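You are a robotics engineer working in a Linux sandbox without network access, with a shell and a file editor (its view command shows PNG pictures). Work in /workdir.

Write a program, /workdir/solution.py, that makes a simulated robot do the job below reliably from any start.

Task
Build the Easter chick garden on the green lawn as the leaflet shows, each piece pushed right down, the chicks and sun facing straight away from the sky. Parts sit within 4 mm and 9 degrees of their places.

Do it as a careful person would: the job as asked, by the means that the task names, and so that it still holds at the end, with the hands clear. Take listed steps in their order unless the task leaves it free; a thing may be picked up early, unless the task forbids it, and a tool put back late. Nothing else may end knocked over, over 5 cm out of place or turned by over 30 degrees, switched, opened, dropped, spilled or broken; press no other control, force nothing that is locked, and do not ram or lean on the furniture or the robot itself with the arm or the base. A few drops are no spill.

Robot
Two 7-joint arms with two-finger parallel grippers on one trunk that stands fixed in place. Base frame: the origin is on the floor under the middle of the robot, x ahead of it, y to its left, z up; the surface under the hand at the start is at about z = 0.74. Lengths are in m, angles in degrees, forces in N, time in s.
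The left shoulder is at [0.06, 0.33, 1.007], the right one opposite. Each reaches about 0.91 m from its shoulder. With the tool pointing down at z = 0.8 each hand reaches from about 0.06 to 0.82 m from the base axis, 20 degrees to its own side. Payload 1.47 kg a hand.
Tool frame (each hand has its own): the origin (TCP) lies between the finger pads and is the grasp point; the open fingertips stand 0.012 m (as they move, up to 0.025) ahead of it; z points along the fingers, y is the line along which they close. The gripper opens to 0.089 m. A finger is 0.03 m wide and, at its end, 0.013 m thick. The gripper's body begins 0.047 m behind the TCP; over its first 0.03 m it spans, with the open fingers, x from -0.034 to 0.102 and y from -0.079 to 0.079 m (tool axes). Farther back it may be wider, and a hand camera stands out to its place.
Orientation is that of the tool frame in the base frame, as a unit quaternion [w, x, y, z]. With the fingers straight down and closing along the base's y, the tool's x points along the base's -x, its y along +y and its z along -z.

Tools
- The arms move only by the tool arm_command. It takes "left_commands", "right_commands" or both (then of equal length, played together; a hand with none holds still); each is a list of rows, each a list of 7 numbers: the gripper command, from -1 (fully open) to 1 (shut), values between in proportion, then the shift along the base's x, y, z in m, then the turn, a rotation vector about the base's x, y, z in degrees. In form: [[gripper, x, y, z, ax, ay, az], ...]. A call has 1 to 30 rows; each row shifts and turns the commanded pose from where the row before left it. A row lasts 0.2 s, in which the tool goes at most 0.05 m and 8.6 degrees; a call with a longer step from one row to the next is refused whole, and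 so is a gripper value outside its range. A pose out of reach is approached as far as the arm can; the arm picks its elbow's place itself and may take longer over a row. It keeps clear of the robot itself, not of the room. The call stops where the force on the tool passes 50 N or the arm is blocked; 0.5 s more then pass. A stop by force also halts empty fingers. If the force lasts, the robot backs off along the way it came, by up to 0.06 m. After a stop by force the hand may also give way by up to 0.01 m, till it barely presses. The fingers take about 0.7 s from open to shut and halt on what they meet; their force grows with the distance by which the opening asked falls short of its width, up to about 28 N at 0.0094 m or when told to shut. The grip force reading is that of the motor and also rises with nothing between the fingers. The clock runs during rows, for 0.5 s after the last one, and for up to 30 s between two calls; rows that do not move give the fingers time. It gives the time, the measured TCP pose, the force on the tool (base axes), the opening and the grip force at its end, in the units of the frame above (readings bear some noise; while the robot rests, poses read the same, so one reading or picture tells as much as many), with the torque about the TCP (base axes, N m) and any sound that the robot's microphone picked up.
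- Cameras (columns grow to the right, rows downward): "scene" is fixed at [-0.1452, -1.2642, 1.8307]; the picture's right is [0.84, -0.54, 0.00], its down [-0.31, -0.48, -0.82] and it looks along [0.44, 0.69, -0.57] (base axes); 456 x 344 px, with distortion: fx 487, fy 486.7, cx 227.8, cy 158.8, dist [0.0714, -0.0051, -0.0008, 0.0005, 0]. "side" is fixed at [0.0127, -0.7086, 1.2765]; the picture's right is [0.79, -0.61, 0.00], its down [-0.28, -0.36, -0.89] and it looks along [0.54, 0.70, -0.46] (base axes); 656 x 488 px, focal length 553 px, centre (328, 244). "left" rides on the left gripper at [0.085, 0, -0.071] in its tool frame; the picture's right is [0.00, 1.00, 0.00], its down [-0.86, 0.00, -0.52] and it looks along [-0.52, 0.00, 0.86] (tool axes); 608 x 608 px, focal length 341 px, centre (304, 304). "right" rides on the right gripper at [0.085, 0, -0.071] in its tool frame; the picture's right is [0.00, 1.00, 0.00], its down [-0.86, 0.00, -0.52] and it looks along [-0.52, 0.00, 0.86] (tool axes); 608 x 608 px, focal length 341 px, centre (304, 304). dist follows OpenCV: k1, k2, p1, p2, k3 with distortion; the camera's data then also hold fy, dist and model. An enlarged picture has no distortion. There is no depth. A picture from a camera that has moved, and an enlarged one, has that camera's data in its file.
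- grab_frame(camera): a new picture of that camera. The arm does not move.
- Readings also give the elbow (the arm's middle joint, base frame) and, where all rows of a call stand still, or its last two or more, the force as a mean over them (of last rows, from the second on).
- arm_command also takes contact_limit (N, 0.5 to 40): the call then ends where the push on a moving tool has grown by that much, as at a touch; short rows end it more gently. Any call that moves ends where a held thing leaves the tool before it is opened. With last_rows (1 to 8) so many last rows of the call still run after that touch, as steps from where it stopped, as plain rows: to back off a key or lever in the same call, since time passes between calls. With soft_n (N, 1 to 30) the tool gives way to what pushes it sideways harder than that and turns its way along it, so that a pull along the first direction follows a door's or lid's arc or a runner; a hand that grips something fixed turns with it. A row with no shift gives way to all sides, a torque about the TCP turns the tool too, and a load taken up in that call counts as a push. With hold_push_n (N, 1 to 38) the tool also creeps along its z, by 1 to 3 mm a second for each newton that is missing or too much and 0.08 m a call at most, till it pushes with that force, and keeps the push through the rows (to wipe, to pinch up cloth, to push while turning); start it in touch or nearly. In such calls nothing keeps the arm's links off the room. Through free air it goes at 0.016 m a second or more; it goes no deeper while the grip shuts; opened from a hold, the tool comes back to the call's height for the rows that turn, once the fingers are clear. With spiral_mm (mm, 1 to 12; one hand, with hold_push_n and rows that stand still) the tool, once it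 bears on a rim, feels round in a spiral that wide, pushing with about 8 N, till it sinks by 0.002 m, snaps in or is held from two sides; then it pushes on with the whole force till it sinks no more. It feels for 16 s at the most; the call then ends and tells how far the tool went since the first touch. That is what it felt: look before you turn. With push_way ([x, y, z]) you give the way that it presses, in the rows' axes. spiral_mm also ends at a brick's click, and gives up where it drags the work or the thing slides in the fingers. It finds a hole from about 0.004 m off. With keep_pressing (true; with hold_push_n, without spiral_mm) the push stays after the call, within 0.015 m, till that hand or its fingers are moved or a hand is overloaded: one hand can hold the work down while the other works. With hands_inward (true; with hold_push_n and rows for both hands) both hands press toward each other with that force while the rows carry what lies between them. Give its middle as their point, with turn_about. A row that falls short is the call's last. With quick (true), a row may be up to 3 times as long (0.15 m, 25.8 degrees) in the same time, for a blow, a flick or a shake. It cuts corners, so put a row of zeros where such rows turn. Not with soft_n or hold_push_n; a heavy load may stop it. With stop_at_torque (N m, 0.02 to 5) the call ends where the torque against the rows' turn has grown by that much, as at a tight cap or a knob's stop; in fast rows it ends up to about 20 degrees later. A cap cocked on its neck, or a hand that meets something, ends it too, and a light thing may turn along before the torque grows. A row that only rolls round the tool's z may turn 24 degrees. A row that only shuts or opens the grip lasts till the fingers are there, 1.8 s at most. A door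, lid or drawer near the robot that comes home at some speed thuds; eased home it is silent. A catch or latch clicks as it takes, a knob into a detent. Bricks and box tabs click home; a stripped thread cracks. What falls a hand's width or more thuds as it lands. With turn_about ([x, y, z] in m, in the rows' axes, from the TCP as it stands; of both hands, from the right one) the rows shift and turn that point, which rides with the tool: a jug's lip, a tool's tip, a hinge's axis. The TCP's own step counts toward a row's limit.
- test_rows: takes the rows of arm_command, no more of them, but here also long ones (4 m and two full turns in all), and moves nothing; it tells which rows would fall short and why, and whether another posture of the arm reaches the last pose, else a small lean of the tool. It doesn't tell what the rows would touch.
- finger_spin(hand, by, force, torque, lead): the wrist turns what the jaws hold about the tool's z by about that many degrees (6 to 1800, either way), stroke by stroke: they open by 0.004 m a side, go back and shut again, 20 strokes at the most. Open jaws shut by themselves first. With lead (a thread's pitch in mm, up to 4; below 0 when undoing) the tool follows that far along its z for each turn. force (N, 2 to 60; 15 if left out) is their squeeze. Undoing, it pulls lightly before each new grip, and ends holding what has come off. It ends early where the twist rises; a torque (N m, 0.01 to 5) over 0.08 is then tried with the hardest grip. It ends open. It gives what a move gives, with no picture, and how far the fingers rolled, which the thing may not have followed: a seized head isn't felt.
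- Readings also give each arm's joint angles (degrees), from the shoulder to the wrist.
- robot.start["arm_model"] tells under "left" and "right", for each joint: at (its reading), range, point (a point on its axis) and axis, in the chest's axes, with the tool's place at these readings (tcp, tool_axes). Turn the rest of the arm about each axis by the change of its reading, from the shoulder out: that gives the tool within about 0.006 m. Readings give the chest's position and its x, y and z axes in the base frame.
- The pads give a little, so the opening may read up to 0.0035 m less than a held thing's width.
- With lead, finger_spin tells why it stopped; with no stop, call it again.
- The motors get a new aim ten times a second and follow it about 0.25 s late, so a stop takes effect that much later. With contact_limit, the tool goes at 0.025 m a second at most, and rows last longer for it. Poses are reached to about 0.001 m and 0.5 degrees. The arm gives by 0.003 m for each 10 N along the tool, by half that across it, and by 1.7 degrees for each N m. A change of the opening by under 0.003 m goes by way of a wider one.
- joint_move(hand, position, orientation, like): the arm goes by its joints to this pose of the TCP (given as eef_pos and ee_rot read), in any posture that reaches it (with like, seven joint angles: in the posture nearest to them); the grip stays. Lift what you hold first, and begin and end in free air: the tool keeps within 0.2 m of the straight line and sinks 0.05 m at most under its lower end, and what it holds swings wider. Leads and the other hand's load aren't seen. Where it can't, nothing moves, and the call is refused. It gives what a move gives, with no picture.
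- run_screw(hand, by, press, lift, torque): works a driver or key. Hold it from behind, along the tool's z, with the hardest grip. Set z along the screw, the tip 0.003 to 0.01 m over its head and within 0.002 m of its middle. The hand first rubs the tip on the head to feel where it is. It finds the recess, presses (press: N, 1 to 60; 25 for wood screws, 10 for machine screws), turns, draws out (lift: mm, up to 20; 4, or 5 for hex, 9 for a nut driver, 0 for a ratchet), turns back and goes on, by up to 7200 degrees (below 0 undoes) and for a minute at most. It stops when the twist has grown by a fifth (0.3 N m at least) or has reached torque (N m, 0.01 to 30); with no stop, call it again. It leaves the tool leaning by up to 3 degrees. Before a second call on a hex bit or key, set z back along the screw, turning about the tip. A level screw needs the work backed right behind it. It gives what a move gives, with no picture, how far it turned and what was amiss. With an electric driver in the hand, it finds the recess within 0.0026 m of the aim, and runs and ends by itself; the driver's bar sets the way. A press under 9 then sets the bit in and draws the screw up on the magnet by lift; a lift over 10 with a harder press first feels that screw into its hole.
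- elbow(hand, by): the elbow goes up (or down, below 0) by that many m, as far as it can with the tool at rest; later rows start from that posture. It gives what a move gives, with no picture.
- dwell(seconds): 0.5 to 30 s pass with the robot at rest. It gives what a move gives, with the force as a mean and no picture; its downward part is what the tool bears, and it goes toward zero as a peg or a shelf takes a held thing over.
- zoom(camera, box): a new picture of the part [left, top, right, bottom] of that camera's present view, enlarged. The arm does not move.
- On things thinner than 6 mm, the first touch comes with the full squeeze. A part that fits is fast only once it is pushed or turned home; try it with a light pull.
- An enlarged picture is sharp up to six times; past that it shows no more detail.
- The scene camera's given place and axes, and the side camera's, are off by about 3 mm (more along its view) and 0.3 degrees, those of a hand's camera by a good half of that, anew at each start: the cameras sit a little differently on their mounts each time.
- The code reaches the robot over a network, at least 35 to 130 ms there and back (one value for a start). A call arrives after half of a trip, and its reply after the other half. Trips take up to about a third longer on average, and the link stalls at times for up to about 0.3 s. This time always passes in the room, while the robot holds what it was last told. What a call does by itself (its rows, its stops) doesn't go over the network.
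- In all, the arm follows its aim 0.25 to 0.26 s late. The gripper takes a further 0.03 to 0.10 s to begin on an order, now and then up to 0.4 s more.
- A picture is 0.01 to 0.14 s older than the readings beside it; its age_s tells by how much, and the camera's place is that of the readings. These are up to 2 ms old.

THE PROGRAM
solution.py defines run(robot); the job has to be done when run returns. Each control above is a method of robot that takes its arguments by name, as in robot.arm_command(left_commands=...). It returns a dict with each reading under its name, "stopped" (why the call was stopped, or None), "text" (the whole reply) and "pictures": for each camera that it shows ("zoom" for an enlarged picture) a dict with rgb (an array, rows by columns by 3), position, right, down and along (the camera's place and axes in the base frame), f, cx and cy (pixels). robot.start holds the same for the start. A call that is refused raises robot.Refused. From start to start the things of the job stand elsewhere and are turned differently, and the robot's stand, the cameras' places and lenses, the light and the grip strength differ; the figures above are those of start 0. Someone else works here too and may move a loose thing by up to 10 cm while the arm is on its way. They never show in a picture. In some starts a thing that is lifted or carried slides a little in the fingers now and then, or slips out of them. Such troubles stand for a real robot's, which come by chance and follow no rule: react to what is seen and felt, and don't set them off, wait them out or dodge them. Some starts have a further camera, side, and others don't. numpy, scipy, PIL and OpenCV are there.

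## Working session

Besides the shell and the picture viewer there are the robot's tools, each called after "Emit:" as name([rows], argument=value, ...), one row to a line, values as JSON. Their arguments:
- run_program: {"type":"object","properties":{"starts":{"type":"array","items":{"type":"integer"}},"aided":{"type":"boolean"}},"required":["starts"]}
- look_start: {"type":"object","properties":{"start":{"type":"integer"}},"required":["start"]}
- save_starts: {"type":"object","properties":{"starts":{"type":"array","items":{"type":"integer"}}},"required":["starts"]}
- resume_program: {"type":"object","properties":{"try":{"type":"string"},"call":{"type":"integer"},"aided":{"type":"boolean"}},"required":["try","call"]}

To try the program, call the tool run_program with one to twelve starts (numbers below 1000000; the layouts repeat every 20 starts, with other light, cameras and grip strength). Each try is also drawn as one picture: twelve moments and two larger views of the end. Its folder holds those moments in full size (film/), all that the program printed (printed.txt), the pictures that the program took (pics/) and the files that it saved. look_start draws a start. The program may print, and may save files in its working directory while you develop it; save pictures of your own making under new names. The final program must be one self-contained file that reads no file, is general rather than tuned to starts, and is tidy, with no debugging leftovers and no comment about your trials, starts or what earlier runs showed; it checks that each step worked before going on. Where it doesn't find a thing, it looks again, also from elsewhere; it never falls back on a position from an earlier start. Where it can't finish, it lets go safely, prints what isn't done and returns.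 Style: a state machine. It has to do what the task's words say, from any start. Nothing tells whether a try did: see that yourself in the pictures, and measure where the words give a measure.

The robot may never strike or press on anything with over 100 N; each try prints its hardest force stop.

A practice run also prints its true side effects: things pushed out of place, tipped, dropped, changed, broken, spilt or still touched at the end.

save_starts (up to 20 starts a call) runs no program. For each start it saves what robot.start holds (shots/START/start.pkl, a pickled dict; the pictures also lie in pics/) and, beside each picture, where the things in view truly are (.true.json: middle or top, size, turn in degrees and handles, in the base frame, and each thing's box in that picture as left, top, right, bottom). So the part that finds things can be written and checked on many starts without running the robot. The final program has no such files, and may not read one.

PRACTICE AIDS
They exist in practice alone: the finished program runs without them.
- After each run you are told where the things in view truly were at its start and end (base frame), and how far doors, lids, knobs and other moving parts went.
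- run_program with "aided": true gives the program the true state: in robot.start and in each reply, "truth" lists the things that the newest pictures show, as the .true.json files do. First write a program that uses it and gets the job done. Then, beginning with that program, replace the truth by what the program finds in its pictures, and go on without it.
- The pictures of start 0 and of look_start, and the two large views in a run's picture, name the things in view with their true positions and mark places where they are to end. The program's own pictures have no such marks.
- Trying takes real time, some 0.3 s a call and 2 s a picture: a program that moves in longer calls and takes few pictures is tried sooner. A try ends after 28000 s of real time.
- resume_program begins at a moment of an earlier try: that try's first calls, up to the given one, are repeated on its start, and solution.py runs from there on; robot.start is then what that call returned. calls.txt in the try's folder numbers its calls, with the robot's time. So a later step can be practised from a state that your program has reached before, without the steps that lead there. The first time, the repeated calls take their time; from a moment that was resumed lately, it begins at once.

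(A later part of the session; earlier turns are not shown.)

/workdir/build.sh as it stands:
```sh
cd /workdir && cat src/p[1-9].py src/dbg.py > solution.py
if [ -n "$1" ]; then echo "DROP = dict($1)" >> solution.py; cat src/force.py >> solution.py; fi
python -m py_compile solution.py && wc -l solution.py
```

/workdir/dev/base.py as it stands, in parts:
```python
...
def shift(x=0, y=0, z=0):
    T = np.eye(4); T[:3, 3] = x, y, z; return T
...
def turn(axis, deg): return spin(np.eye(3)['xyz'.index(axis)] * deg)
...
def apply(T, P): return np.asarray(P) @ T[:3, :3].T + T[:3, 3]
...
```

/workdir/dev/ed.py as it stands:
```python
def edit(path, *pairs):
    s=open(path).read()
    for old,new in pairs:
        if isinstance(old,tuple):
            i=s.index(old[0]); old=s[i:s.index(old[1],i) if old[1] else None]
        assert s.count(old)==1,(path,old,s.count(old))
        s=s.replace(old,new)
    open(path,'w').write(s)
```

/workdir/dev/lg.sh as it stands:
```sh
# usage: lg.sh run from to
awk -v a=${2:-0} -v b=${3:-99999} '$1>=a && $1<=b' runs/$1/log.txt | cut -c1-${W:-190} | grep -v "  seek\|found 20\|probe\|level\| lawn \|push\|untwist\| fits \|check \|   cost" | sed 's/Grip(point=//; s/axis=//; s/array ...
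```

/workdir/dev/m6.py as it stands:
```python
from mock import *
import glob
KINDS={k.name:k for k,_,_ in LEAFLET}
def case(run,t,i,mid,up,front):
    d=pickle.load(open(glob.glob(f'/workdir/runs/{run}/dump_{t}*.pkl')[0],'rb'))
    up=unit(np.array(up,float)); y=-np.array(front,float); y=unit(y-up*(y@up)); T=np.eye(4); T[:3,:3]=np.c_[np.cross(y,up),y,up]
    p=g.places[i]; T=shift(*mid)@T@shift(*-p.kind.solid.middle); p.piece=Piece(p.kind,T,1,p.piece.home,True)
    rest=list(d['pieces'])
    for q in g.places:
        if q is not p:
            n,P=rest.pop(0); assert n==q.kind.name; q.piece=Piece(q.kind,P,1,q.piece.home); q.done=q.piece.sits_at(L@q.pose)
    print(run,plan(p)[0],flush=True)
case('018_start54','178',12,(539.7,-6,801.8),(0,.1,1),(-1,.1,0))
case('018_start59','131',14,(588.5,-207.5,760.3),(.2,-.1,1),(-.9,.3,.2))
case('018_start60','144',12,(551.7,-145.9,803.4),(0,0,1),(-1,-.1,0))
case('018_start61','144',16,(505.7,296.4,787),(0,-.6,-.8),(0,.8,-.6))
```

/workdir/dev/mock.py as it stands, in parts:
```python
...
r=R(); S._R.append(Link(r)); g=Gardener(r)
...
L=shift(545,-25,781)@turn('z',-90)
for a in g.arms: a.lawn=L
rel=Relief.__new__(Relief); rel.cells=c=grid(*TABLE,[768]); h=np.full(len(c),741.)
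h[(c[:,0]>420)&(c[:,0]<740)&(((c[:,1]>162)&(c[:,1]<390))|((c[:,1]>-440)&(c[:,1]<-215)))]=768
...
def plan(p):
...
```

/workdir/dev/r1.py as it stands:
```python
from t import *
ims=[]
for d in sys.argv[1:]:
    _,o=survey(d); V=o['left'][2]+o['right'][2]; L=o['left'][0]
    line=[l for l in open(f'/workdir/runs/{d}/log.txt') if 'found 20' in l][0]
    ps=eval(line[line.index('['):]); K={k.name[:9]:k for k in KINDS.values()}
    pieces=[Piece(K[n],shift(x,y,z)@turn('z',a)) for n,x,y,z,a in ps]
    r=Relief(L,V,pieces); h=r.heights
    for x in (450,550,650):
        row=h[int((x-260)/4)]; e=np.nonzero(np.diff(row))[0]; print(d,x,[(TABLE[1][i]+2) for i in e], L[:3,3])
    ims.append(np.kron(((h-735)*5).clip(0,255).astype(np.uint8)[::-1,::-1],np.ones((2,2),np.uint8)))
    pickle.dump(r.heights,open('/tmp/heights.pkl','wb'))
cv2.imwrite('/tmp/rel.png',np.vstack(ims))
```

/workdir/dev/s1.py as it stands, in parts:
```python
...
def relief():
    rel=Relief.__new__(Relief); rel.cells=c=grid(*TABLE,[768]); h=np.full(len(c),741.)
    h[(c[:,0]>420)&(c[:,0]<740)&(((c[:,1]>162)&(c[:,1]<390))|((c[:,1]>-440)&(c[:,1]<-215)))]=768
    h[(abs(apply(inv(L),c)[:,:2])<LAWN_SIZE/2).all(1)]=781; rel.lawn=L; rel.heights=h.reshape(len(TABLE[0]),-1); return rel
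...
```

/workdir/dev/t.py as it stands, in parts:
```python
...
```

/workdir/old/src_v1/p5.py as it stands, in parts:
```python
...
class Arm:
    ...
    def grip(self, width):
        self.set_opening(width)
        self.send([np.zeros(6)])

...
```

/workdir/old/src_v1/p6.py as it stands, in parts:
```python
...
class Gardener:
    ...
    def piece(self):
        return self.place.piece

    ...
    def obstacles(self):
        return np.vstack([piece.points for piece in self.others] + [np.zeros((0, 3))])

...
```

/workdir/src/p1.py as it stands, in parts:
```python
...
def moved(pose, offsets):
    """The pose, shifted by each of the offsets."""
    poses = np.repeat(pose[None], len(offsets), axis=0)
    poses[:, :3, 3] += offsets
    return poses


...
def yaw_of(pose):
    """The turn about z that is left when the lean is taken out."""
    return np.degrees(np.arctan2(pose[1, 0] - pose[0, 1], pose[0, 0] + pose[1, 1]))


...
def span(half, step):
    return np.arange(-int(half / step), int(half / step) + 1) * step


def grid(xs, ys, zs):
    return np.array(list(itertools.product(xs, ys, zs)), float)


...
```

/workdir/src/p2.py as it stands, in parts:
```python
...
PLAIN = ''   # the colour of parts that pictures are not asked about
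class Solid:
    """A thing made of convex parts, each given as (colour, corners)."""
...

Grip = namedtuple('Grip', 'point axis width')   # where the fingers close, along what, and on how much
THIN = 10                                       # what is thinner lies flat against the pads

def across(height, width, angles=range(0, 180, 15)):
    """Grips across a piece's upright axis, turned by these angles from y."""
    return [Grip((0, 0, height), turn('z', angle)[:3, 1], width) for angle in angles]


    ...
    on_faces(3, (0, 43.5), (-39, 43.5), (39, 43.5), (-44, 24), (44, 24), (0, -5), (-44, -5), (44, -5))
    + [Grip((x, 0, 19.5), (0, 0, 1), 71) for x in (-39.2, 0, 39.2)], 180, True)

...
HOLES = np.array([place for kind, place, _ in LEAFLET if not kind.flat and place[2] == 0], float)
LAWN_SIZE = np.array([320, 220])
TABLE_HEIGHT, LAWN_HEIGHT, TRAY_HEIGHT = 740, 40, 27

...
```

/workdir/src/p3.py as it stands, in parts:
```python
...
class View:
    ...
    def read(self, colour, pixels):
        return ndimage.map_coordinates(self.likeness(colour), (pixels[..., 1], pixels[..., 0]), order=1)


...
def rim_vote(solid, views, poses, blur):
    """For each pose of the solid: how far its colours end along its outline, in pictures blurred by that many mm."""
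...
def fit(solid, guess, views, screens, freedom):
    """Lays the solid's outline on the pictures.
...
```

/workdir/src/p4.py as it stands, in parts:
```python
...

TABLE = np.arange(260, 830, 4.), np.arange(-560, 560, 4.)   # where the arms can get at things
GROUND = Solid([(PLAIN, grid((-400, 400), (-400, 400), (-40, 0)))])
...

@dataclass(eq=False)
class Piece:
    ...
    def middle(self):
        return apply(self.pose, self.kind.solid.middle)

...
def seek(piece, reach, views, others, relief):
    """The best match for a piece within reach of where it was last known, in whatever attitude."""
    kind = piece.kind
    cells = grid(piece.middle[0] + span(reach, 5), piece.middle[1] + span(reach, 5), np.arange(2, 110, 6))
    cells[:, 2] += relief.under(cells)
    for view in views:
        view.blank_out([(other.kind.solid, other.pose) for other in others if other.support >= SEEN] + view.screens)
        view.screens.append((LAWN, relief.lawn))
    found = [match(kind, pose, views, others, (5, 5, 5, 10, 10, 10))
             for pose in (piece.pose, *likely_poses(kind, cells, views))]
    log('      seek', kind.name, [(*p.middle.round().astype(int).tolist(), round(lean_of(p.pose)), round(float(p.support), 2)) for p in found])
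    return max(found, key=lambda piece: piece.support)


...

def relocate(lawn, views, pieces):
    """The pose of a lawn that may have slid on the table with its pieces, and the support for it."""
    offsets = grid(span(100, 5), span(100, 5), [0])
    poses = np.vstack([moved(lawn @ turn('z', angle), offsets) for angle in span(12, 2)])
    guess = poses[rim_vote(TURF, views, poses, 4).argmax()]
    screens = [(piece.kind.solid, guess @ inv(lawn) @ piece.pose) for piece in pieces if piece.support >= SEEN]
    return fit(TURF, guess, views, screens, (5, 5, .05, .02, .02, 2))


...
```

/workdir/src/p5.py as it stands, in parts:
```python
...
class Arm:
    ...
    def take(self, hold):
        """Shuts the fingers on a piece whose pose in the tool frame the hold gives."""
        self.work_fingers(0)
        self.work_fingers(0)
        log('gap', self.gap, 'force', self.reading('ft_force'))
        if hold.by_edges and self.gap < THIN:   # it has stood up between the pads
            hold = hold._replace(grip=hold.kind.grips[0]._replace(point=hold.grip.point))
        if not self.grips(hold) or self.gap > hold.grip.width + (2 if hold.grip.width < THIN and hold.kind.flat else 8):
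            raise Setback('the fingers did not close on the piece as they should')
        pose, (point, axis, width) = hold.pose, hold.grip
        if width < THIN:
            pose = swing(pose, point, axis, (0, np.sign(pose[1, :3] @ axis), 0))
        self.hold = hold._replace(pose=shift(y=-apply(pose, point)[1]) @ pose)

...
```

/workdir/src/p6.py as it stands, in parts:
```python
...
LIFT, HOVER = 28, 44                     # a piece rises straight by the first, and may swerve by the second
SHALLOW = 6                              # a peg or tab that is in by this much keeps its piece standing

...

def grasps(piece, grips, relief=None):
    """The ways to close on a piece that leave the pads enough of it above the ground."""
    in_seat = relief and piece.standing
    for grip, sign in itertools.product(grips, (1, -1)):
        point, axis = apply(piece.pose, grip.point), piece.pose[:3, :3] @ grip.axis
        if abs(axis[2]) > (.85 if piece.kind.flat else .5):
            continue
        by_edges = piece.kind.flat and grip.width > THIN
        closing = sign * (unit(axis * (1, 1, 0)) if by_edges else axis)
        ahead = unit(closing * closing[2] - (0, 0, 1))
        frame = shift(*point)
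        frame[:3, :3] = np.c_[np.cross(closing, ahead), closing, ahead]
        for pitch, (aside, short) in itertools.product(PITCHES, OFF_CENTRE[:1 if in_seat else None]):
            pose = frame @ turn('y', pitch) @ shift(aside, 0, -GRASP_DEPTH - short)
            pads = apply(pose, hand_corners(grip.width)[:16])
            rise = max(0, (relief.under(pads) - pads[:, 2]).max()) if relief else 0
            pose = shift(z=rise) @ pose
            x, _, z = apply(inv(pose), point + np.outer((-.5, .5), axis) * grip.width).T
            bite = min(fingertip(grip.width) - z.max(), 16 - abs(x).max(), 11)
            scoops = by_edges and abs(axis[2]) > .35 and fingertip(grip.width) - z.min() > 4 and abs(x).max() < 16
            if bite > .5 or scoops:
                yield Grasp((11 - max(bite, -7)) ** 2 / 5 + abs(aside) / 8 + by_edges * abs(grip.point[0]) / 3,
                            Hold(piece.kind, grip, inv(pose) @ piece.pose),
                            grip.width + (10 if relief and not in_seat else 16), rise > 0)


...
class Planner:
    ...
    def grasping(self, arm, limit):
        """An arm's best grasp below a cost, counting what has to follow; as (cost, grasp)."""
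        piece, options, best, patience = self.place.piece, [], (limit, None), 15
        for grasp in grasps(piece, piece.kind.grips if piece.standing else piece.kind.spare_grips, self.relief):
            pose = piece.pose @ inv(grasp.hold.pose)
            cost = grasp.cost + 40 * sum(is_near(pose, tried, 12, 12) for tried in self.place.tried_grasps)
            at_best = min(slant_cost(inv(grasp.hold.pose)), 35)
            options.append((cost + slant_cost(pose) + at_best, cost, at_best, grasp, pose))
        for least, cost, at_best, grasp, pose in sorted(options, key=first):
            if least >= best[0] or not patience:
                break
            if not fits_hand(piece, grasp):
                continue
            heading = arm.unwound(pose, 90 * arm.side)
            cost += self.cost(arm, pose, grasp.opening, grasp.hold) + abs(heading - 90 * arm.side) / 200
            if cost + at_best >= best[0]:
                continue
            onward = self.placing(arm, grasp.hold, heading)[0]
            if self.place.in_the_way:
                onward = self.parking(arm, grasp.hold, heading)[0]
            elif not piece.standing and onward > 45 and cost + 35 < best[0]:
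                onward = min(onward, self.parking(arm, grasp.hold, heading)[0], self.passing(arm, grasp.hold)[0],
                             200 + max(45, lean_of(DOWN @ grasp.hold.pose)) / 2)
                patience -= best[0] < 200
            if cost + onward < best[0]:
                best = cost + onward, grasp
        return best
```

```bash
cd /workdir; cat > /tmp/e4.py <<'EOF'
exec(open('dev/ed.py').read())
edit('src/p4.py',
(("TABLE = np.arange(260", "@dataclass(eq=False)"),
'''def slab(colour, size, height):
    return Solid([(colour, grid((-.5, .5), (-.5, .5), (-1, 0)) * (*size, height))])


TABLE = np.arange(260, 830, 4.), np.arange(-560, 560, 4.)   # where the arms can get at things
GROUND, TRAY = slab(PLAIN, (800, 800), 40), slab('grey', TRAY_SIZE, TRAY_HEIGHT)
LAWN, TURF = slab(PLAIN, LAWN_SIZE, LAWN_HEIGHT), slab('green', LAWN_SIZE, 20)
LEVEL = 5, 5, .05, .02, .02, 2                              # how far a slab may be off a guess
SEEN, SURE = .2, .3                                         # shares of an outline that pictures bear out


'''),
("""        view.screens.append((LAWN, relief.lawn))
""", """        view.screens += relief.slabs
"""),
(("def relocate(lawn, views, pieces):", None),
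'''def likely_slab(solid, guess, views):
    """The level pose near the guess that suits the views best."""
    offsets = grid(span(100, 5), span(100, 5), [0])
    poses = np.vstack([moved(guess @ turn('z', angle), offsets) for angle in span(12, 2)])
    return poses[rim_vote(solid, views, poses, 4).argmax()]


def relocate(lawn, views, pieces):
    """The pose of a lawn that may have slid on the table with its pieces, and the support for it."""
    guess = likely_slab(TURF, lawn, views)
    screens = [(piece.kind.solid, guess @ inv(lawn) @ piece.pose) for piece in pieces if piece.support >= SEEN]
    return fit(TURF, guess, views, screens, LEVEL)


class Relief:
    """The table, with the lawn and the trays on which the pieces stand at either side of it."""

    def __init__(self, lawn, views, pieces):
        self.table, self.slabs = lawn[2, 3] - LAWN_HEIGHT, [(LAWN, lawn)]
        screens = self.slabs + [(piece.kind.solid, piece.pose) for piece in pieces]
        spots = apply(inv(lawn), [piece.middle for piece in pieces])[:, :2]
        for own in (spots[spots[:, 0] < 0], spots[spots[:, 0] > 0]):
            if len(own):
                guess = likely_slab(TRAY, lawn @ shift(*own.mean(0), TRAY_HEIGHT - LAWN_HEIGHT), views)
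                self.slabs.append((TRAY, fit(TRAY, guess, views, screens, LEVEL)[0]))

    def under(self, points, margin=0):
        """The height of the surface under the points, with each slab taken to be wider by the margin."""
        heights = self.table
        for solid, pose in self.slabs:
            over = (abs((points - pose[:3, 3]) @ pose[:3, :2]) < solid.high[:2] + margin).all(-1)
            heights = np.maximum(heights, over * pose[2, 3])
        return heights

    def follow(self, change):
        self.slabs = [(solid, change @ pose) for solid, pose in self.slabs]

    def open_spot(self, obstacles, toward):
        """A place on a tray or the lawn with much room around it, not far from toward."""
        cells = grid(*TABLE, [self.table])
        cells[:, 2] = self.under(cells, -4)
        free = (cells[:, 2] > self.table) & (cKDTree(obstacles[:, :2]).query(cells[:, :2])[0] > 5)
        room = 4 * ndimage.distance_transform_edt(free.reshape(len(TABLE[0]), -1)).ravel()
        return cells[np.argmax(room - norm(cells[:, :2] - toward[:2], axis=1) / 10)]


'''))
edit('src/p2.py',
("""LAWN_SIZE = np.array([320, 220])
""", """LAWN_SIZE, TRAY_SIZE = np.array([320, 220]), np.array([210, 310])
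"""),
(("Grip = namedtuple(", "def across("),
'''# Where the fingers close, along what and on how much, and what it costs that the piece may not stay so.
Grip = namedtuple('Grip', 'point axis width risk', defaults=[0])
THIN = 10   # what is thinner lies flat against the pads


'''),
("""    + [Grip((x, 0, 19.5), (0, 0, 1), 71) for x in (-39.2, 0, 39.2)], 180, True)""",
 """    + [Grip((x, 0, 19.5), (0, 0, 1), 71, abs(x) / 3) for x in (-39.2, 0, 39.2)], 180, True)"""))
edit('src/p6.py',
("""def grasps(piece, grips, relief=None):
""", '''def rough_grips(piece, lawn):
    """Grips on the whole length of a fallen piece, as a last resort in a tight spot."""
    grips, corners = [], piece.kind.solid.corners
    for angle in range(0, 0 if piece.kind.flat else 180, 30):
        side, axis, up = (inv(piece.pose) @ lawn @ turn('z', angle))[:3, :3].T
        ends = corners[[(corners @ axis).argmin(), (corners @ axis).argmax()]]
        point, width = ends.mean(0) - up * np.ptp(ends @ up) / 2, round(np.ptp(ends @ axis))
        if width < 78 and np.ptp(ends @ side) < 26:
            grips += [Grip(point + aside * side, axis, width, LAST_RESORT + abs(aside)) for aside in (0, -4, 4)]
    return grips


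def grasps(piece, grips, relief=None):
'''),
("(relief.under(pads) - pads[:, 2])", "(relief.under(pads, 1.5) - pads[:, 2])"),
("abs(aside) / 8 + by_edges * abs(grip.point[0]) / 3,", "abs(aside) / 8 + grip.risk,"),
("""SHALLOW = 6 """, """LAST_RESORT = 300                        # the cost of a grip in which a piece is likely to squirm
SHALLOW = 6 """),
("""        for grasp in grasps(piece, piece.kind.grips if piece.standing else piece.kind.spare_grips, self.relief):
""", """        grips = piece.kind.grips if piece.standing else piece.kind.spare_grips + rough_grips(piece, arm.lawn)
        for grasp in grasps(piece, grips, self.relief):
"""),
("""            elif not piece.standing and onward > 45 and cost + 35 < best[0]:
""", """            elif cost > LAST_RESORT:
                onward = min(onward, 35)
            elif not piece.standing and onward > 45 and cost + 35 < best[0]:
"""))
edit('src/p5.py',
("pose, (point, axis, width) = hold.pose, hold.grip", "pose, (point, axis, width, _) = hold.pose, hold.grip"),
("""        if width < THIN:
""", """        if self.gap < width - 6:   # it has squirmed
            hold = hold._replace(grip=hold.grip._replace(width=round(self.gap + 1)))
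        if width < THIN:
"""))
s=open('dev/mock.py').read()
a=s.index('rel=Relief.__new__'); b=s.index('pieces=[Piece')
s=s[:a]+"rel=Relief.__new__(Relief); rel.table=741.; rel.slabs=[(LAWN,L)]+[(TRAY,L@shift(x,35,-13)) for x in (-305.5,305.5)]; g.relief=rel\n"+s[b:]
open('dev/mock.py','w').write(s)
s=open('dev/r1.py').read()
s=s[:s.index('    r=Relief')]+"    t0=time.time(); r=Relief(L,V,pieces); print(d,[((inv(L)@p)[:3,3],yaw_of(inv(L)@p)) for _,p in r.slabs[1:]],time.time()-t0,rss()); t0=time.time(); print(r.open_spot(np.vstack([p.points for p in pieces]),np.array([520,150])),time.time()-t0)\n"
open('dev/r1.py','w').write(s)
EOF
python /tmp/e4.py; sh build.sh; cd dev;  python r1.py 018_start54 018_start55 018_start56 018_start57 018_start58 018_start60 018_start61 018_start59 017_start45 017_start46 017_start47 017_start48 | sed 's/np.float64//g'; python m6.py
```

```text
1973 solution.py
018_start54 [(array([-305.46,   33.89,  -12.96]), (-0.04527595145127797)), (array([308.34,  36.05, -12.97]), (-0.02638131034911077))] 6.434397220611572 (265, 209)
[544.    24.   780.09] 0.41501832008361816
018_start55 [(array([-306.09,   33.91,  -12.98]), (-0.04495570801558541)), (array([308.31,  36.06, -12.97]), (-0.0599965965622044))] 5.8062424659729 (280, 224)
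[544.    24.   779.79] 0.11817765235900879
018_start56 [(array([-305.52,   33.68,  -12.97]), (-0.02823454351609362)), (array([308.84,  36.5 , -12.99]), (-0.14445402946458383))] 6.107913017272949 (280, 233)
[544.    24.   779.97] 0.14684820175170898
018_start57 [(array([-305.62,   33.56,  -12.96]), (-0.0021262148344417717)), (array([308.68,  35.97, -12.96]), (0.009251103580708816))] 6.297963619232178 (283, 236)
[544.   24.  779.8] 0.17314529418945312
018_start58 [(array([-305.35,   34.09,  -12.98]), (-0.06432338773855954)), (array([308.65,  36.48, -12.96]), (-0.12002138570766692))] 6.201449155807495 (298, 238)
[544.    24.   780.11] 0.14374876022338867
018_start60 [(array([-305.61,   33.49,  -12.96]), (-0.0559458997785815)), (array([308.51,  36.18, -12.98]), (0.021122236699763392))] 5.842538118362427 (298, 241)
[544.   24.  780.2] 0.11439728736877441
018_start61 [(array([-305.77,   33.62,  -12.98]), (0.035732246607237)), (array([308.3 ,  36.16, -12.98]), (-0.0011851695789056056))] 6.090980529785156 (299, 239)
[544.   28.  779.5] 0.12153339385986328
018_start59 [(array([-306.19,   33.64,  -12.96]), (-0.06475785173562813)), (array([308.36,  35.52, -12.95]), (-0.14532426303716206))] 6.12204909324646 (308, 244)
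[544.    24.   779.61] 0.1395280361175537
018_start54 chick head    left  from [538. -10.] w 31 gc 2.8 gr 0 lean   3 pick    24 room  1.9 insert 6.5 place    30 lean   9 room  8.5 15.0 [0 0] cost 0.0 43.4s
018_start59 chick head    right from [ 594. -211.] w 31 gc 19.7 gr 1 lean  35 pick   -74 room 23.4 insert 2.1 place   -53 lean  28 room 14.7 23.1 [0 0] cost 0.0 8.3s
018_start60 chick head    left  from [ 555. -148.] w 31 gc 2.8 gr 0 lean  27 pick   129 room 11.7 insert 12.8 place   123 lean  27 room  6.6 11.9 [0 0] cost 0.0 34.3s
018_start61 fence panel   NO GRASP 4.1sTraceback (most recent call last):
  File "/workdir/dev/r1.py", line 5, in <module>
    line=[l for l in open(f'/workdir/runs/{d}/log.txt') if 'found 20' in l][0]
         ~~~~~~~~~~~~~~~~~~~~~~~~~~~~~~~~~~~~~~~~~~~~~~~~~~~~~~~~~~~~~~~~~~^^^
IndexError: list index out of range
```

```bash
cd /workdir; sed -i 's/np.array(\[210, 310\])/np.array([213, 310])/' src/p2.py; sh build.sh; for d in runs/01[5-8]_*; do echo -n "$d "; grep -a -m1 " found " $d/log.txt 2>/dev/null| cut -c1-24 || echo; done | paste - - - ; cd dev; python r1.py 018_start54 018_start55 018_start61; cat fake.py | head -60
```

```text
1973 solution.py
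runs/015_start40     79 #34 found 20 [('s	runs/015_start41     79 #34 found 20 [('s	runs/016_start42     75 #34 found 20 [('s
runs/016_start43     79 #36 found 20 [('s	runs/016_start44     76 #34 found 20 [('s	runs/017_start45 runs/017_start46 runs/017_start47 runs/017_start48     77 #34 found 20 [('s
runs/017_start49 runs/017_start50 runs/017_start51 runs/017_start52     76 #34 found 20 [('s	runs/017_start53 runs/018_start54     77 #34 found 20 [('s	runs/018_start55     77 #34 found 20 [('s
runs/018_start56     77 #34 found 20 [('s	runs/018_start57     78 #34 found 20 [('s	runs/018_start58     76 #34 found 20 [('s
runs/018_start59     78 #34 found 20 [('s	runs/018_start60     78 #34 found 20 [('s	runs/018_start61     76 #34 found 20 [('s
018_start54 [(array([-309.28,   33.87,  -12.96]), np.float64(-0.07196073040731146)), (array([308.98,  36.19, -12.98]), np.float64(0.3176979453974657))] 7.008462429046631 (265, 209)
[544.    24.   780.09] 0.3759276866912842
018_start55 [(array([-310.99,   33.9 ,  -12.99]), np.float64(-9.956444565132469e-05)), (array([305.23,  36.03, -12.95]), np.float64(-0.0029795918486606307))] 5.5589072704315186 (280, 224)
[544.    24.   779.79] 0.14736175537109375
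018_start61 [(array([-307.22,   33.63,  -12.99]), np.float64(0.05186409774228637)), (array([308.52,  36.18, -12.99]), np.float64(-0.0054446157304476345))] 5.926605224609375 (280, 234)
[544.   28.  779.5] 0.1318960189819336
from mock import *
import mock, traceback
pics=r.start['pictures']
class Fake:
    class Refused(Exception): pass
    def __init__(s):
        s.start=r.start; s.R={k:v for k,v in r.start.items() if k!='pictures'}; s.R['stopped']=None; s.h={'left':0.,'right':0.}; s.n=0
    def arm_command(s,left_commands=None,right_commands=None,**kw):
        s.R=dict(s.R); s.R['stopped']=None
        n,rows=('left',left_commands) if left_commands else ('right',right_commands); arm=G.arms[n=='right']; T=arm.pose
        assert 0<len(rows)<=30
        for row in rows:
            assert norm(row[1:4])<=.05 and norm(row[4:])<=8.6,row
            y0=yaw_of(T@DOWN); T[:3,:3]=spin(row[4:])[:3,:3]@T[:3,:3]; T[:3,3]+=np.array(row[1:4])*1000; s.h[n]+=wrap(yaw_of(T@DOWN)-y0); s.R['clock']+=.2
            if kw and arm.hold and (T@arm.hold.pose)[2,3]<(L@G.place.pose)[2,3] and sys._getframe(3).f_code.co_name=='push': s.R['stopped']='changed'; break
        q=Rotation.from_matrix(T[:3,:3]).as_quat(); s.R[n+'_eef_pos']=T[:3,3]/1000; s.R[n+'_ee_rot']=[q[3],*q[:3]]
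        s.R[n+'_joint angles']=[0]*6+[arm.side*(s.h[n]-arm.bearing(T))-185]
        f=sys._getframe(2); f=f.f_back if f.f_code.co_name=='work_fingers' else f; w=f.f_locals['hold'].grip.width if f.f_code.co_name=='take' else f.f_locals['width'] if f.f_code.co_name=='skim' else arm.hold.grip.width if arm.hold else 0
        s.R[n+'_finger_gap']=max(w,(1-rows[-1][0])*44.5)/1000; s.R['clock']+=.7
        return s.R
    def grab_frame(s,camera,box=None):
        arm=G.arms[camera=='right']; C=arm.pose@arm.lens; p=dict(pics[camera],position=C[:3,3]/1000,right=C[:3,0],down=C[:3,1],along=C[:3,2])
        return dict(pictures={camera:p,'zoom':p})
    zoom=grab_frame
F=Fake(); G=Gardener(F); S._R[0]=G.arms[0].link
S.match_lawn=lambda v:L; S.calibrate=lambda v,l:(L,np.eye(4),0.)
S.search=lambda k,v,l,o,c:[Piece(k,T,1,T) for k2,T in TRUE if k2 is k]
S.Relief=lambda *a:rel; _fit=S.fit
def fit_(solid,guess,*a): _fit(solid,guess,*a); return guess,.8
S.fit=fit_; _seek=S.seek; S.dump=lambda *a:0
def seek_(piece,reach,views,others,relief):
    if not F.n: _seek(piece,reach,views,others,relief); F.n=1
    if piece.home is not None and norm(piece.pose[:2,3]-piece.home[:2,3])<1 and piece.pose[2,3]<770: return Piece(piece.kind,piece.pose,.8)
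    if not piece.standing: return Piece(piece.kind,piece.pose,.8)
    T=shift(*((545,5) if not piece.kind.flat else (500,230)),0)@turn('z',-90)@turn('x',90 if piece.kind.flat or piece.kind is SUN else 60); pts=apply(T,piece.kind.solid.cloud)
    return Piece(piece.kind,shift(z=(rel.under(pts)-pts[:,2]).max())@T,.8)
S.seek=seek_; _rel=S.relocate; S.relocate=lambda l,v,p:(_rel(l,v,p),(shift(2,1)@l,.8))[1]
G.run(); os.system('grep -c . /tmp/log.txt; grep "no room\|carry\|hand over" /tmp/log.txt | grep -v "carry insert" | cut -c1-150'); print([p.done for p in G.places],F.R['clock'])
```

```bash
cd /workdir; sed -i 's/np.array(\[213, 310\])/np.array([217, 310])/' src/p2.py; sh build.sh; cd dev; python r1.py 018_start54 018_start55 018_start61 018_start56 018_start57 018_start58| grep 018 | sed 's/np.float64//g'; sed -i 's/for x in (-305.5,305.5)/for x in (-308.5,308.5)/' mock.py
cat > m7.py <<'EOF'
from mock import *
rng=np.random.default_rng(int(sys.argv[1]))
def lay(i,tilt,yaw,roll,xy):
    for k,q in enumerate(g.places): q.piece.pose=L@q.pose if k<i else q.piece.home
    p=g.places[i]; T=turn('z',yaw)@turn('x',tilt)@turn('z',roll); s=p.kind.solid
    pts=apply(T,s.cloud); T=shift(*xy-(pts.min(0)+pts.max(0))[:2]/2)@T; pts=apply(T,s.cloud); p.piece.pose=shift(z=(rel.under(pts)-pts[:,2]).max())@T; p.piece.stray=True
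    print(tilt,round(yaw),round(p.piece.middle[2]),plan(p)[0],flush=True); p.piece.stray=False
for i,tilt in ((4,81),(1,100),(12,60),(12,100),(7,81),(9,100)):
    lay(i,tilt,90+180*rng.integers(2)+rng.uniform(-20,20),rng.uniform(0,360),np.array([rng.uniform(460,640),rng.choice([-205,155])+rng.uniform(-3,3)]))
EOF
python m7.py 0 & python m7.py 1 > /tmp/o1; wait; cat /tmp/o1
```

```text
1973 solution.py
018_start54 [(array([-308.95,   33.88,  -12.96]), (-0.04950109640773271)), (array([311.57,  36.13, -12.98]), (0.13231302308664356))] 7.050132513046265 (265, 209)
018_start55 [(array([-309.57,   33.9 ,  -12.98]), (-0.03336570557179069)), (array([308.68,  36.05, -12.97]), (-0.0849918608646498))] 5.426596164703369 (280, 225)
018_start61 [(array([-309.24,   33.64,  -12.99]), (0.04202766204690302)), (array([310.76,  36.15, -12.98]), (0.01289587584180328))] 4.834580659866333 (280, 234)
018_start56 [(array([-308.99,   33.64,  -12.97]), (-0.0323516657233694)), (array([309.39,  36.5 , -12.99]), (-0.1256986443798804))] 5.5569748878479 (283, 239)
018_start57 [(array([-309.09,   33.55,  -12.96]), (0.013367132735634037)), (array([309.8 ,  35.96, -12.97]), (-0.046944035819776))] 5.34723162651062 (303, 243)
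018_start58 [(array([-308.83,   34.11,  -12.98]), (-0.05177377610962156)), (array([310.05,  36.52, -12.98]), (-0.2029497686705651))] 5.318927049636841 (303, 237)
81 261 749 red tulip     left  from [463. 154.] w 71 gc 314.0 gr 1 lean   0 pick    90 room 67.7 down 1000.0 cost 0.0 4.4s
100 274 756 egg           left  from [558. 157.] w 49 gc 300.4 gr 0 lean   0 pick    90 room 27.6 pass 113.8 give [ 490.  239. 1045.] h 134 l 77 take [ 491.  215. 1057.] h -21 l 47 [ 4.2  0.9 15.9] (0, 0, 25) cost 0.0 4.6s
60 70 752 chick head    left  from [465. 155.] w 38 gc 311.6 gr 1 lean   0 pick   270 room 11.4 down 1000.0 cost 0.0 6.1s
100 285 762 chick head    right from [ 514. -203.] w 41 gc 300.1 gr 0 lean   0 pick  -270 room 18.5 down 1000.0 cost 0.0 6.5s
81 75 749 purple tulip  right from [ 576. -206.] w 70 gc 312.3 gr 1 lean   0 pick   -90 room  9.9 down 1000.0 cost 0.0 2.7s
100 290 800 chick body    left  from [ 572. -204.] w 43 gc 0.2 gr 0 lean  36 pick   154 room 14.2 down 1000.0 cost 0.0 18.8s
81 108 749 red tulip     NO GRASP 1.6s
100 283 756 egg           right from [ 559. -207.] w 48 gc 300.4 gr 0 lean   0 pick   -90 room 18.1 pass 126.0 give [ 490. -291. 1004.] h 112 l 61 take [ 490. -263. 1008.] h 169 l 61 [-0.6  2.4 15.3] (0, 0, 25) cost 0.0 4.7s
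60 272 770 chick head    left  from [589. 157.] w 31 gc 5.2 gr 0 lean  27 pick   273 room 23.4 insert 26.4 place   152 lean  33 room  3.8 12.9 [0 0] cost 0.0 10.4s
100 75 762 chick head    right from [ 496. -204.] w 41 gc 300.1 gr 0 lean   0 pick  -270 room 18.6 pass 79.5 give [ 492. -288.  982.] h -153 l 55 take [ 497. -257.  985.] h 37 l 55 [-1.3 -0.2  8. ] (0, 0, 16.5) cost 0.0 7.2s
81 81 749 purple tulip  NO GRASP 1.9s
100 92 791 chick body    left  from [491. 163.] w 43 gc 0.2 gr 0 lean  17 pick   146 room 20.5 pass 62.4 give [ 492.  235. 1011.] h 50 l 38 take [ 484.  208. 1003.] h -154 l 68 (0, 0, 20) (0, 0, 23.5) cost 0.0 17.0s
```

```bash
cd /workdir; cat > /tmp/e5.py <<'EOF'
exec(open('dev/ed.py').read())
edit('src/p6.py',
(("        point, width = ends.mean(0) - up", "            grips += [Grip(point + aside"),
"""        middle, width = ends.mean(0), round(np.ptp(ends @ axis))
        point = middle + up * (max((ends @ up).min(), (corners @ up).min() + 4) - middle @ up)
        if width < 78 and np.ptp(ends @ side) < 34:
"""))
EOF
python /tmp/e5.py; sh build.sh; cd dev; sed -i 's/^for i,tilt in .*/for i,tilt in ((4,81),(7,81))*4:/' m7.py; python m7.py 0 & python m7.py 1 > /tmp/o1; wait; cat /tmp/o1
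```

```text
1974 solution.py
81 261 749 red tulip     left  from [463. 154.] w 71 gc 313.8 gr 1 lean   0 pick    90 room 67.7 down 1000.0 cost 0.0 3.0s
81 274 749 purple tulip  left  from [558. 153.] w 71 gc 310.8 gr 1 lean   0 pick    90 room 17.9 down 1000.0 cost 0.0 2.5s
81 70 749 red tulip     left  from [465. 155.] w 69 gc 311.9 gr 1 lean   0 pick    90 room 66.9 down 1000.0 cost 0.0 1.9s
81 285 749 purple tulip  right from [ 514. -207.] w 70 gc 310.8 gr 1 lean   0 pick   -90 room 10.7 down 1000.0 cost 0.0 3.0s
81 75 749 red tulip     right from [ 576. -206.] w 70 gc 310.8 gr 1 lean   0 pick   -90 room  9.9 down 1000.0 cost 0.0 2.5s
81 290 749 purple tulip  right from [ 583. -205.] w 69 gc 310.8 gr 1 lean   0 pick   -90 room  7.9 down 1000.0 cost 0.0 2.5s
81 266 749 red tulip     left  from [590. 155.] w 71 gc 312.9 gr 1 lean   0 pick    90 room 10.7 down 1000.0 cost 0.0 5.4s
81 89 749 purple tulip  NO GRASP 4.2s
81 108 749 red tulip     NO GRASP 1.5s
81 283 749 purple tulip  right from [ 559. -205.] w 70 gc 313.8 gr 1 lean   0 pick   -90 room 10.2 down 1000.0 cost 0.0 3.1s
81 272 749 red tulip     left  from [602. 155.] w 71 gc 309.2 gr 1 lean   0 pick    90 room 11.0 down 1000.0 cost 0.0 3.8s
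81 75 749 purple tulip  right from [ 497. -204.] w 70 gc 313.8 gr 1 lean   0 pick   -90 room 14.0 down 1000.0 cost 0.0 3.0s
81 81 749 red tulip     NO GRASP 1.7s
81 92 749 purple tulip  left  from [489. 157.] w 71 gc 309.2 gr 1 lean   0 pick    90 room 58.1 down 1000.0 cost 0.0 3.8s
81 75 749 red tulip     left  from [600. 154.] w 70 gc 310.9 gr 1 lean   0 pick    90 room 11.7 down 1000.0 cost 0.0 2.7s
81 252 749 purple tulip  left  from [543. 154.] w 70 gc 310.8 gr 1 lean   0 pick    90 room 21.7 down 1000.0 cost 0.0 2.5s
```

```bash
cd /workdir; sh build.sh "nest=1,egg=1,tulip=.3,head=.5,wicket=1,body=.4,sun=1"; cd dev; time python fake.py 2>&1 | tail -32; cd ..; sh build.sh
```

```text
2002 solution.py
  4732 #0 no room []
  4775 #0 no room []
  4775 #0 no room []
  4775 #0 no room []
  4847 #0 no room []
  4847 #0 no room []
  4847 #0 no room []
  4894 #0 no room []
  4894 #0 no room []
  4894 #0 no room []
  4960 #0 no room []
  4960 #0 no room []
  4960 #0 no room []
  5007 #0 no room []
  5007 #0 no room []
  5007 #0 no room []
Setback in carry: forced
Setback in carry: forced
Setback in carry: forced
Setback in carry: forced
Setback in carry: forced
Setback in carry: forced
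Setback in carry: forced
Setback in carry: forced
Not done: the egg at [-4. 50.] on the lawn
Not done: the sun at [108.  68.] on the lawn
Not done: the chick body at [72. -5.] on the lawn
Not done: the chick body at [  0. -40.] on the lawn
Not done: the chick head at [72. -5.] on the lawn
Not done: the chick head at [  0. -40.] on the lawn
Not done: the wicket at [  0. -98.] on the lawn
[np.True_, False, False, np.True_, np.True_, np.True_, np.True_, np.True_, np.True_, np.True_, False, False, np.True_, False, False, False, np.True_, np.True_, np.True_, np.True_] 5026.49999999794
1974 solution.py
real	9m21.013s
user	8m6.656s
sys	0m6.845s
```

```bash
cd /workdir; grep -v "  seek\|found 20\|probe\|level\| lawn \|push\|untwist\| fits \|check \|realign" /tmp/log.txt | sed 's/Grip(point=//; s/axis=//; s/array//; s/  */ /g' | cut -c1-160 | sed -n 1,75p
```

```text
 77 #0 == nest [-4. 50. 0.] 0
 77 #0 cost 2.93
 89 #0 pick left cost 0.45 heading 90.0 lean 0.0 (0, 0, 15), ([0., 1., 0.]), width=50, risk=0) False seen True [0. 0. 0.] 0.8
 95 #0 gap 50.0 force [-0.9, 0.8, -0.7]
 101 #0 FORCED DROP nest 0.21 [559.5 162.8 968.5]
 103 #0 SETBACK carry forced
 104 #0 gap 0.0 at [559.5 162.8 968.5]
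 104 #0 == nest [-4. 50. 0.] lost 1
 180 #0 found [542. 5. 800.8] up [-0.9 -0. 0.5] front [-0.5 -0. -0.9] 0.8 
 180 #0 == nest [-4. 50. 0.] 1
 180 #0 cost 9.62
 196 #0 pick left cost 0.45 heading 180.0 lean 55.0 (0, 0, 13), ([-1., 0., 0.]), width=50, risk=0) False seen True [-0. -0. -0.] 0.8
 202 #0 gap 50.0 force [-0.9, 0.8, -0.7]
 205 #0 carry insert [1000.0, 2.0] True
 238 #0 carry insert [1000.0, 1.3] True
 246 #0 held [0. 0. 0.] [ 0. -0. -0.] 0.8 gap 50.0
 246 #0 carry insert [1000.0, 2.5] False
 266 #0 == egg [-4. 50. 13.5] 0
 266 #0 cost 11.24
 270 #0 pick left cost 0.0 heading 90.0 lean 0.0 (0, 0, 25), ([0., 1., 0.]), width=30, risk=0) False seen True [0. 0. 0.] 0.8
 276 #0 gap 30.0 force [-0.9, 0.8, -0.7]
 279 #0 FORCED DROP egg -0.1 [464. 214. 851.]
 282 #0 SETBACK carry forced
 283 #0 gap 0.0 at [464. 214. 851.]
 287 #0 == egg [-4. 50. 13.5] lost 1
 363 #0 found [531.8 5. 796.6] up [-0.9 -0. 0.5] front [-0.5 -0. -0.9] 0.8 
 363 #0 == egg [-4. 50. 13.5] 1
 363 #0 cost 66.86
 377 #0 pick left cost 0.0 heading 180.0 lean 15.0 (0, 0, 18), ([-1., 0., 0.]), width=30, risk=0) False seen True [ 0. 0. -0.] 0.8
 384 #0 gap 30.0 force [-0.9, 0.8, -0.7]
 387 #0 carry restore [1000.0, inf, 59.0, inf] True
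 419 #0 carry restore [1000.0, inf, 57.0, inf] True
 427 #0 held [0. 0. 0.] [-0. 0. 0.] 0.8 gap 30.0
 427 #0 carry restore [1000.0, inf, 58.2, inf] False
 444 #0 == egg [-4. 50. 13.5] lost 2
 520 #0 found [531.8 5. 796.6] up [-0.9 -0. 0.5] front [-0.5 -0. -0.9] 0.8 
 520 #0 == egg [-4. 50. 13.5] 2
 520 #0 cost 66.58
 535 #0 pick left cost 2.8 heading 180.0 lean 35.0 (0, 0, 18), ([-1., 0., 0.]), width=30, risk=0) False seen True [ 0. 0. -0.] 0.8
 541 #0 gap 30.0 force [-0.9, 0.8, -0.7]
 545 #0 carry restore [1000.0, inf, 60.0, inf] True
 577 #0 carry restore [1000.0, inf, 59.5, inf] True
 585 #0 held [0. 0. 0.] [-0. 0. 0.] 0.8 gap 30.0
 585 #0 carry restore [1000.0, inf, 59.6, inf] False
 600 #0 == egg [-4. 50. 13.5] lost 3
 678 #0 found [531.8 5. 796.6] up [-0.9 -0. 0.5] front [-0.5 -0. -0.9] 0.8 
 678 #0 == egg [-4. 50. 13.5] 3
 678 #0 cost 68.22
 698 #0 pick left cost 0.0 heading 0.0 lean 15.0 (0, 0, 18), ([-1., 0., 0.]), width=30, risk=0) False seen True [ 0. 0. -0.] 0.8
 704 #0 gap 30.0 force [-0.9, 0.8, -0.7]
 708 #0 carry restore [1000.0, inf, 60.3, inf] True
 738 #0 carry restore [1000.0, inf, 59.3, inf] True
 746 #0 held [-0. 0. 0.] [0. 0. 0.] 0.8 gap 30.0
 746 #0 carry restore [1000.0, inf, 58.1, inf] False
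 763 #0 == egg [-4. 50. 13.5] lost 4
 844 #0 found [531.8 5. 796.6] up [-0.9 -0. 0.5] front [-0.5 -0. -0.9] 0.8 
 844 #0 == egg [-4. 50. 13.5] 4
 844 #0 cost 74.39
 859 #0 pick left cost 2.71 heading 169.49 lean 27.96 (0, 0, 18), ([-1. , 0.3, 0. ]), width=30, risk=0) True seen True [ 0. 0. -0.] 0.8
 868 #0 ground False 0.66 30.0 [-0.9, 0.8, -0.7]
 870 #0 gap 30.0 force [-0.9, 0.8, -0.7]
 873 #0 carry restore [1000.0, inf, 50.8, inf] True
 905 #0 carry restore [1000.0, inf, 50.5, inf] True
 913 #0 held [0. 0. 0.] [-0. -0. -0.] 0.8 gap 30.0
 913 #0 carry restore [1000.0, inf, 50.6, inf] False
 928 #0 == egg [-4. 50. 13.5] lost 5
 1006 #0 found [531.8 5. 796.6] up [-0.9 -0. 0.5] front [-0.5 -0. -0.9] 0.8 
 1006 #0 == egg [-4. 50. 13.5] 5
 1006 #0 cost 74.68
 1020 #0 pick left cost 2.71 heading 190.51 lean 27.96 (0, 0, 18), ([-1. , -0.3, 0. ]), width=30, risk=0) True seen True [ 0. 0. -0.] 0.8
 1029 #0 ground False 0.66 30.0 [-0.9, 0.8, -0.7]
 1031 #0 gap 30.0 force [-0.9, 0.8, -0.7]
 1034 #0 carry restore [1000.0, inf, 51.0, inf] True
 1067 #0 carry restore [1000.0, inf, 50.5, inf] True
 1075 #0 held [ 0. -0. 0.] [-0. 0. -0.] 0.8 gap 30.0
```

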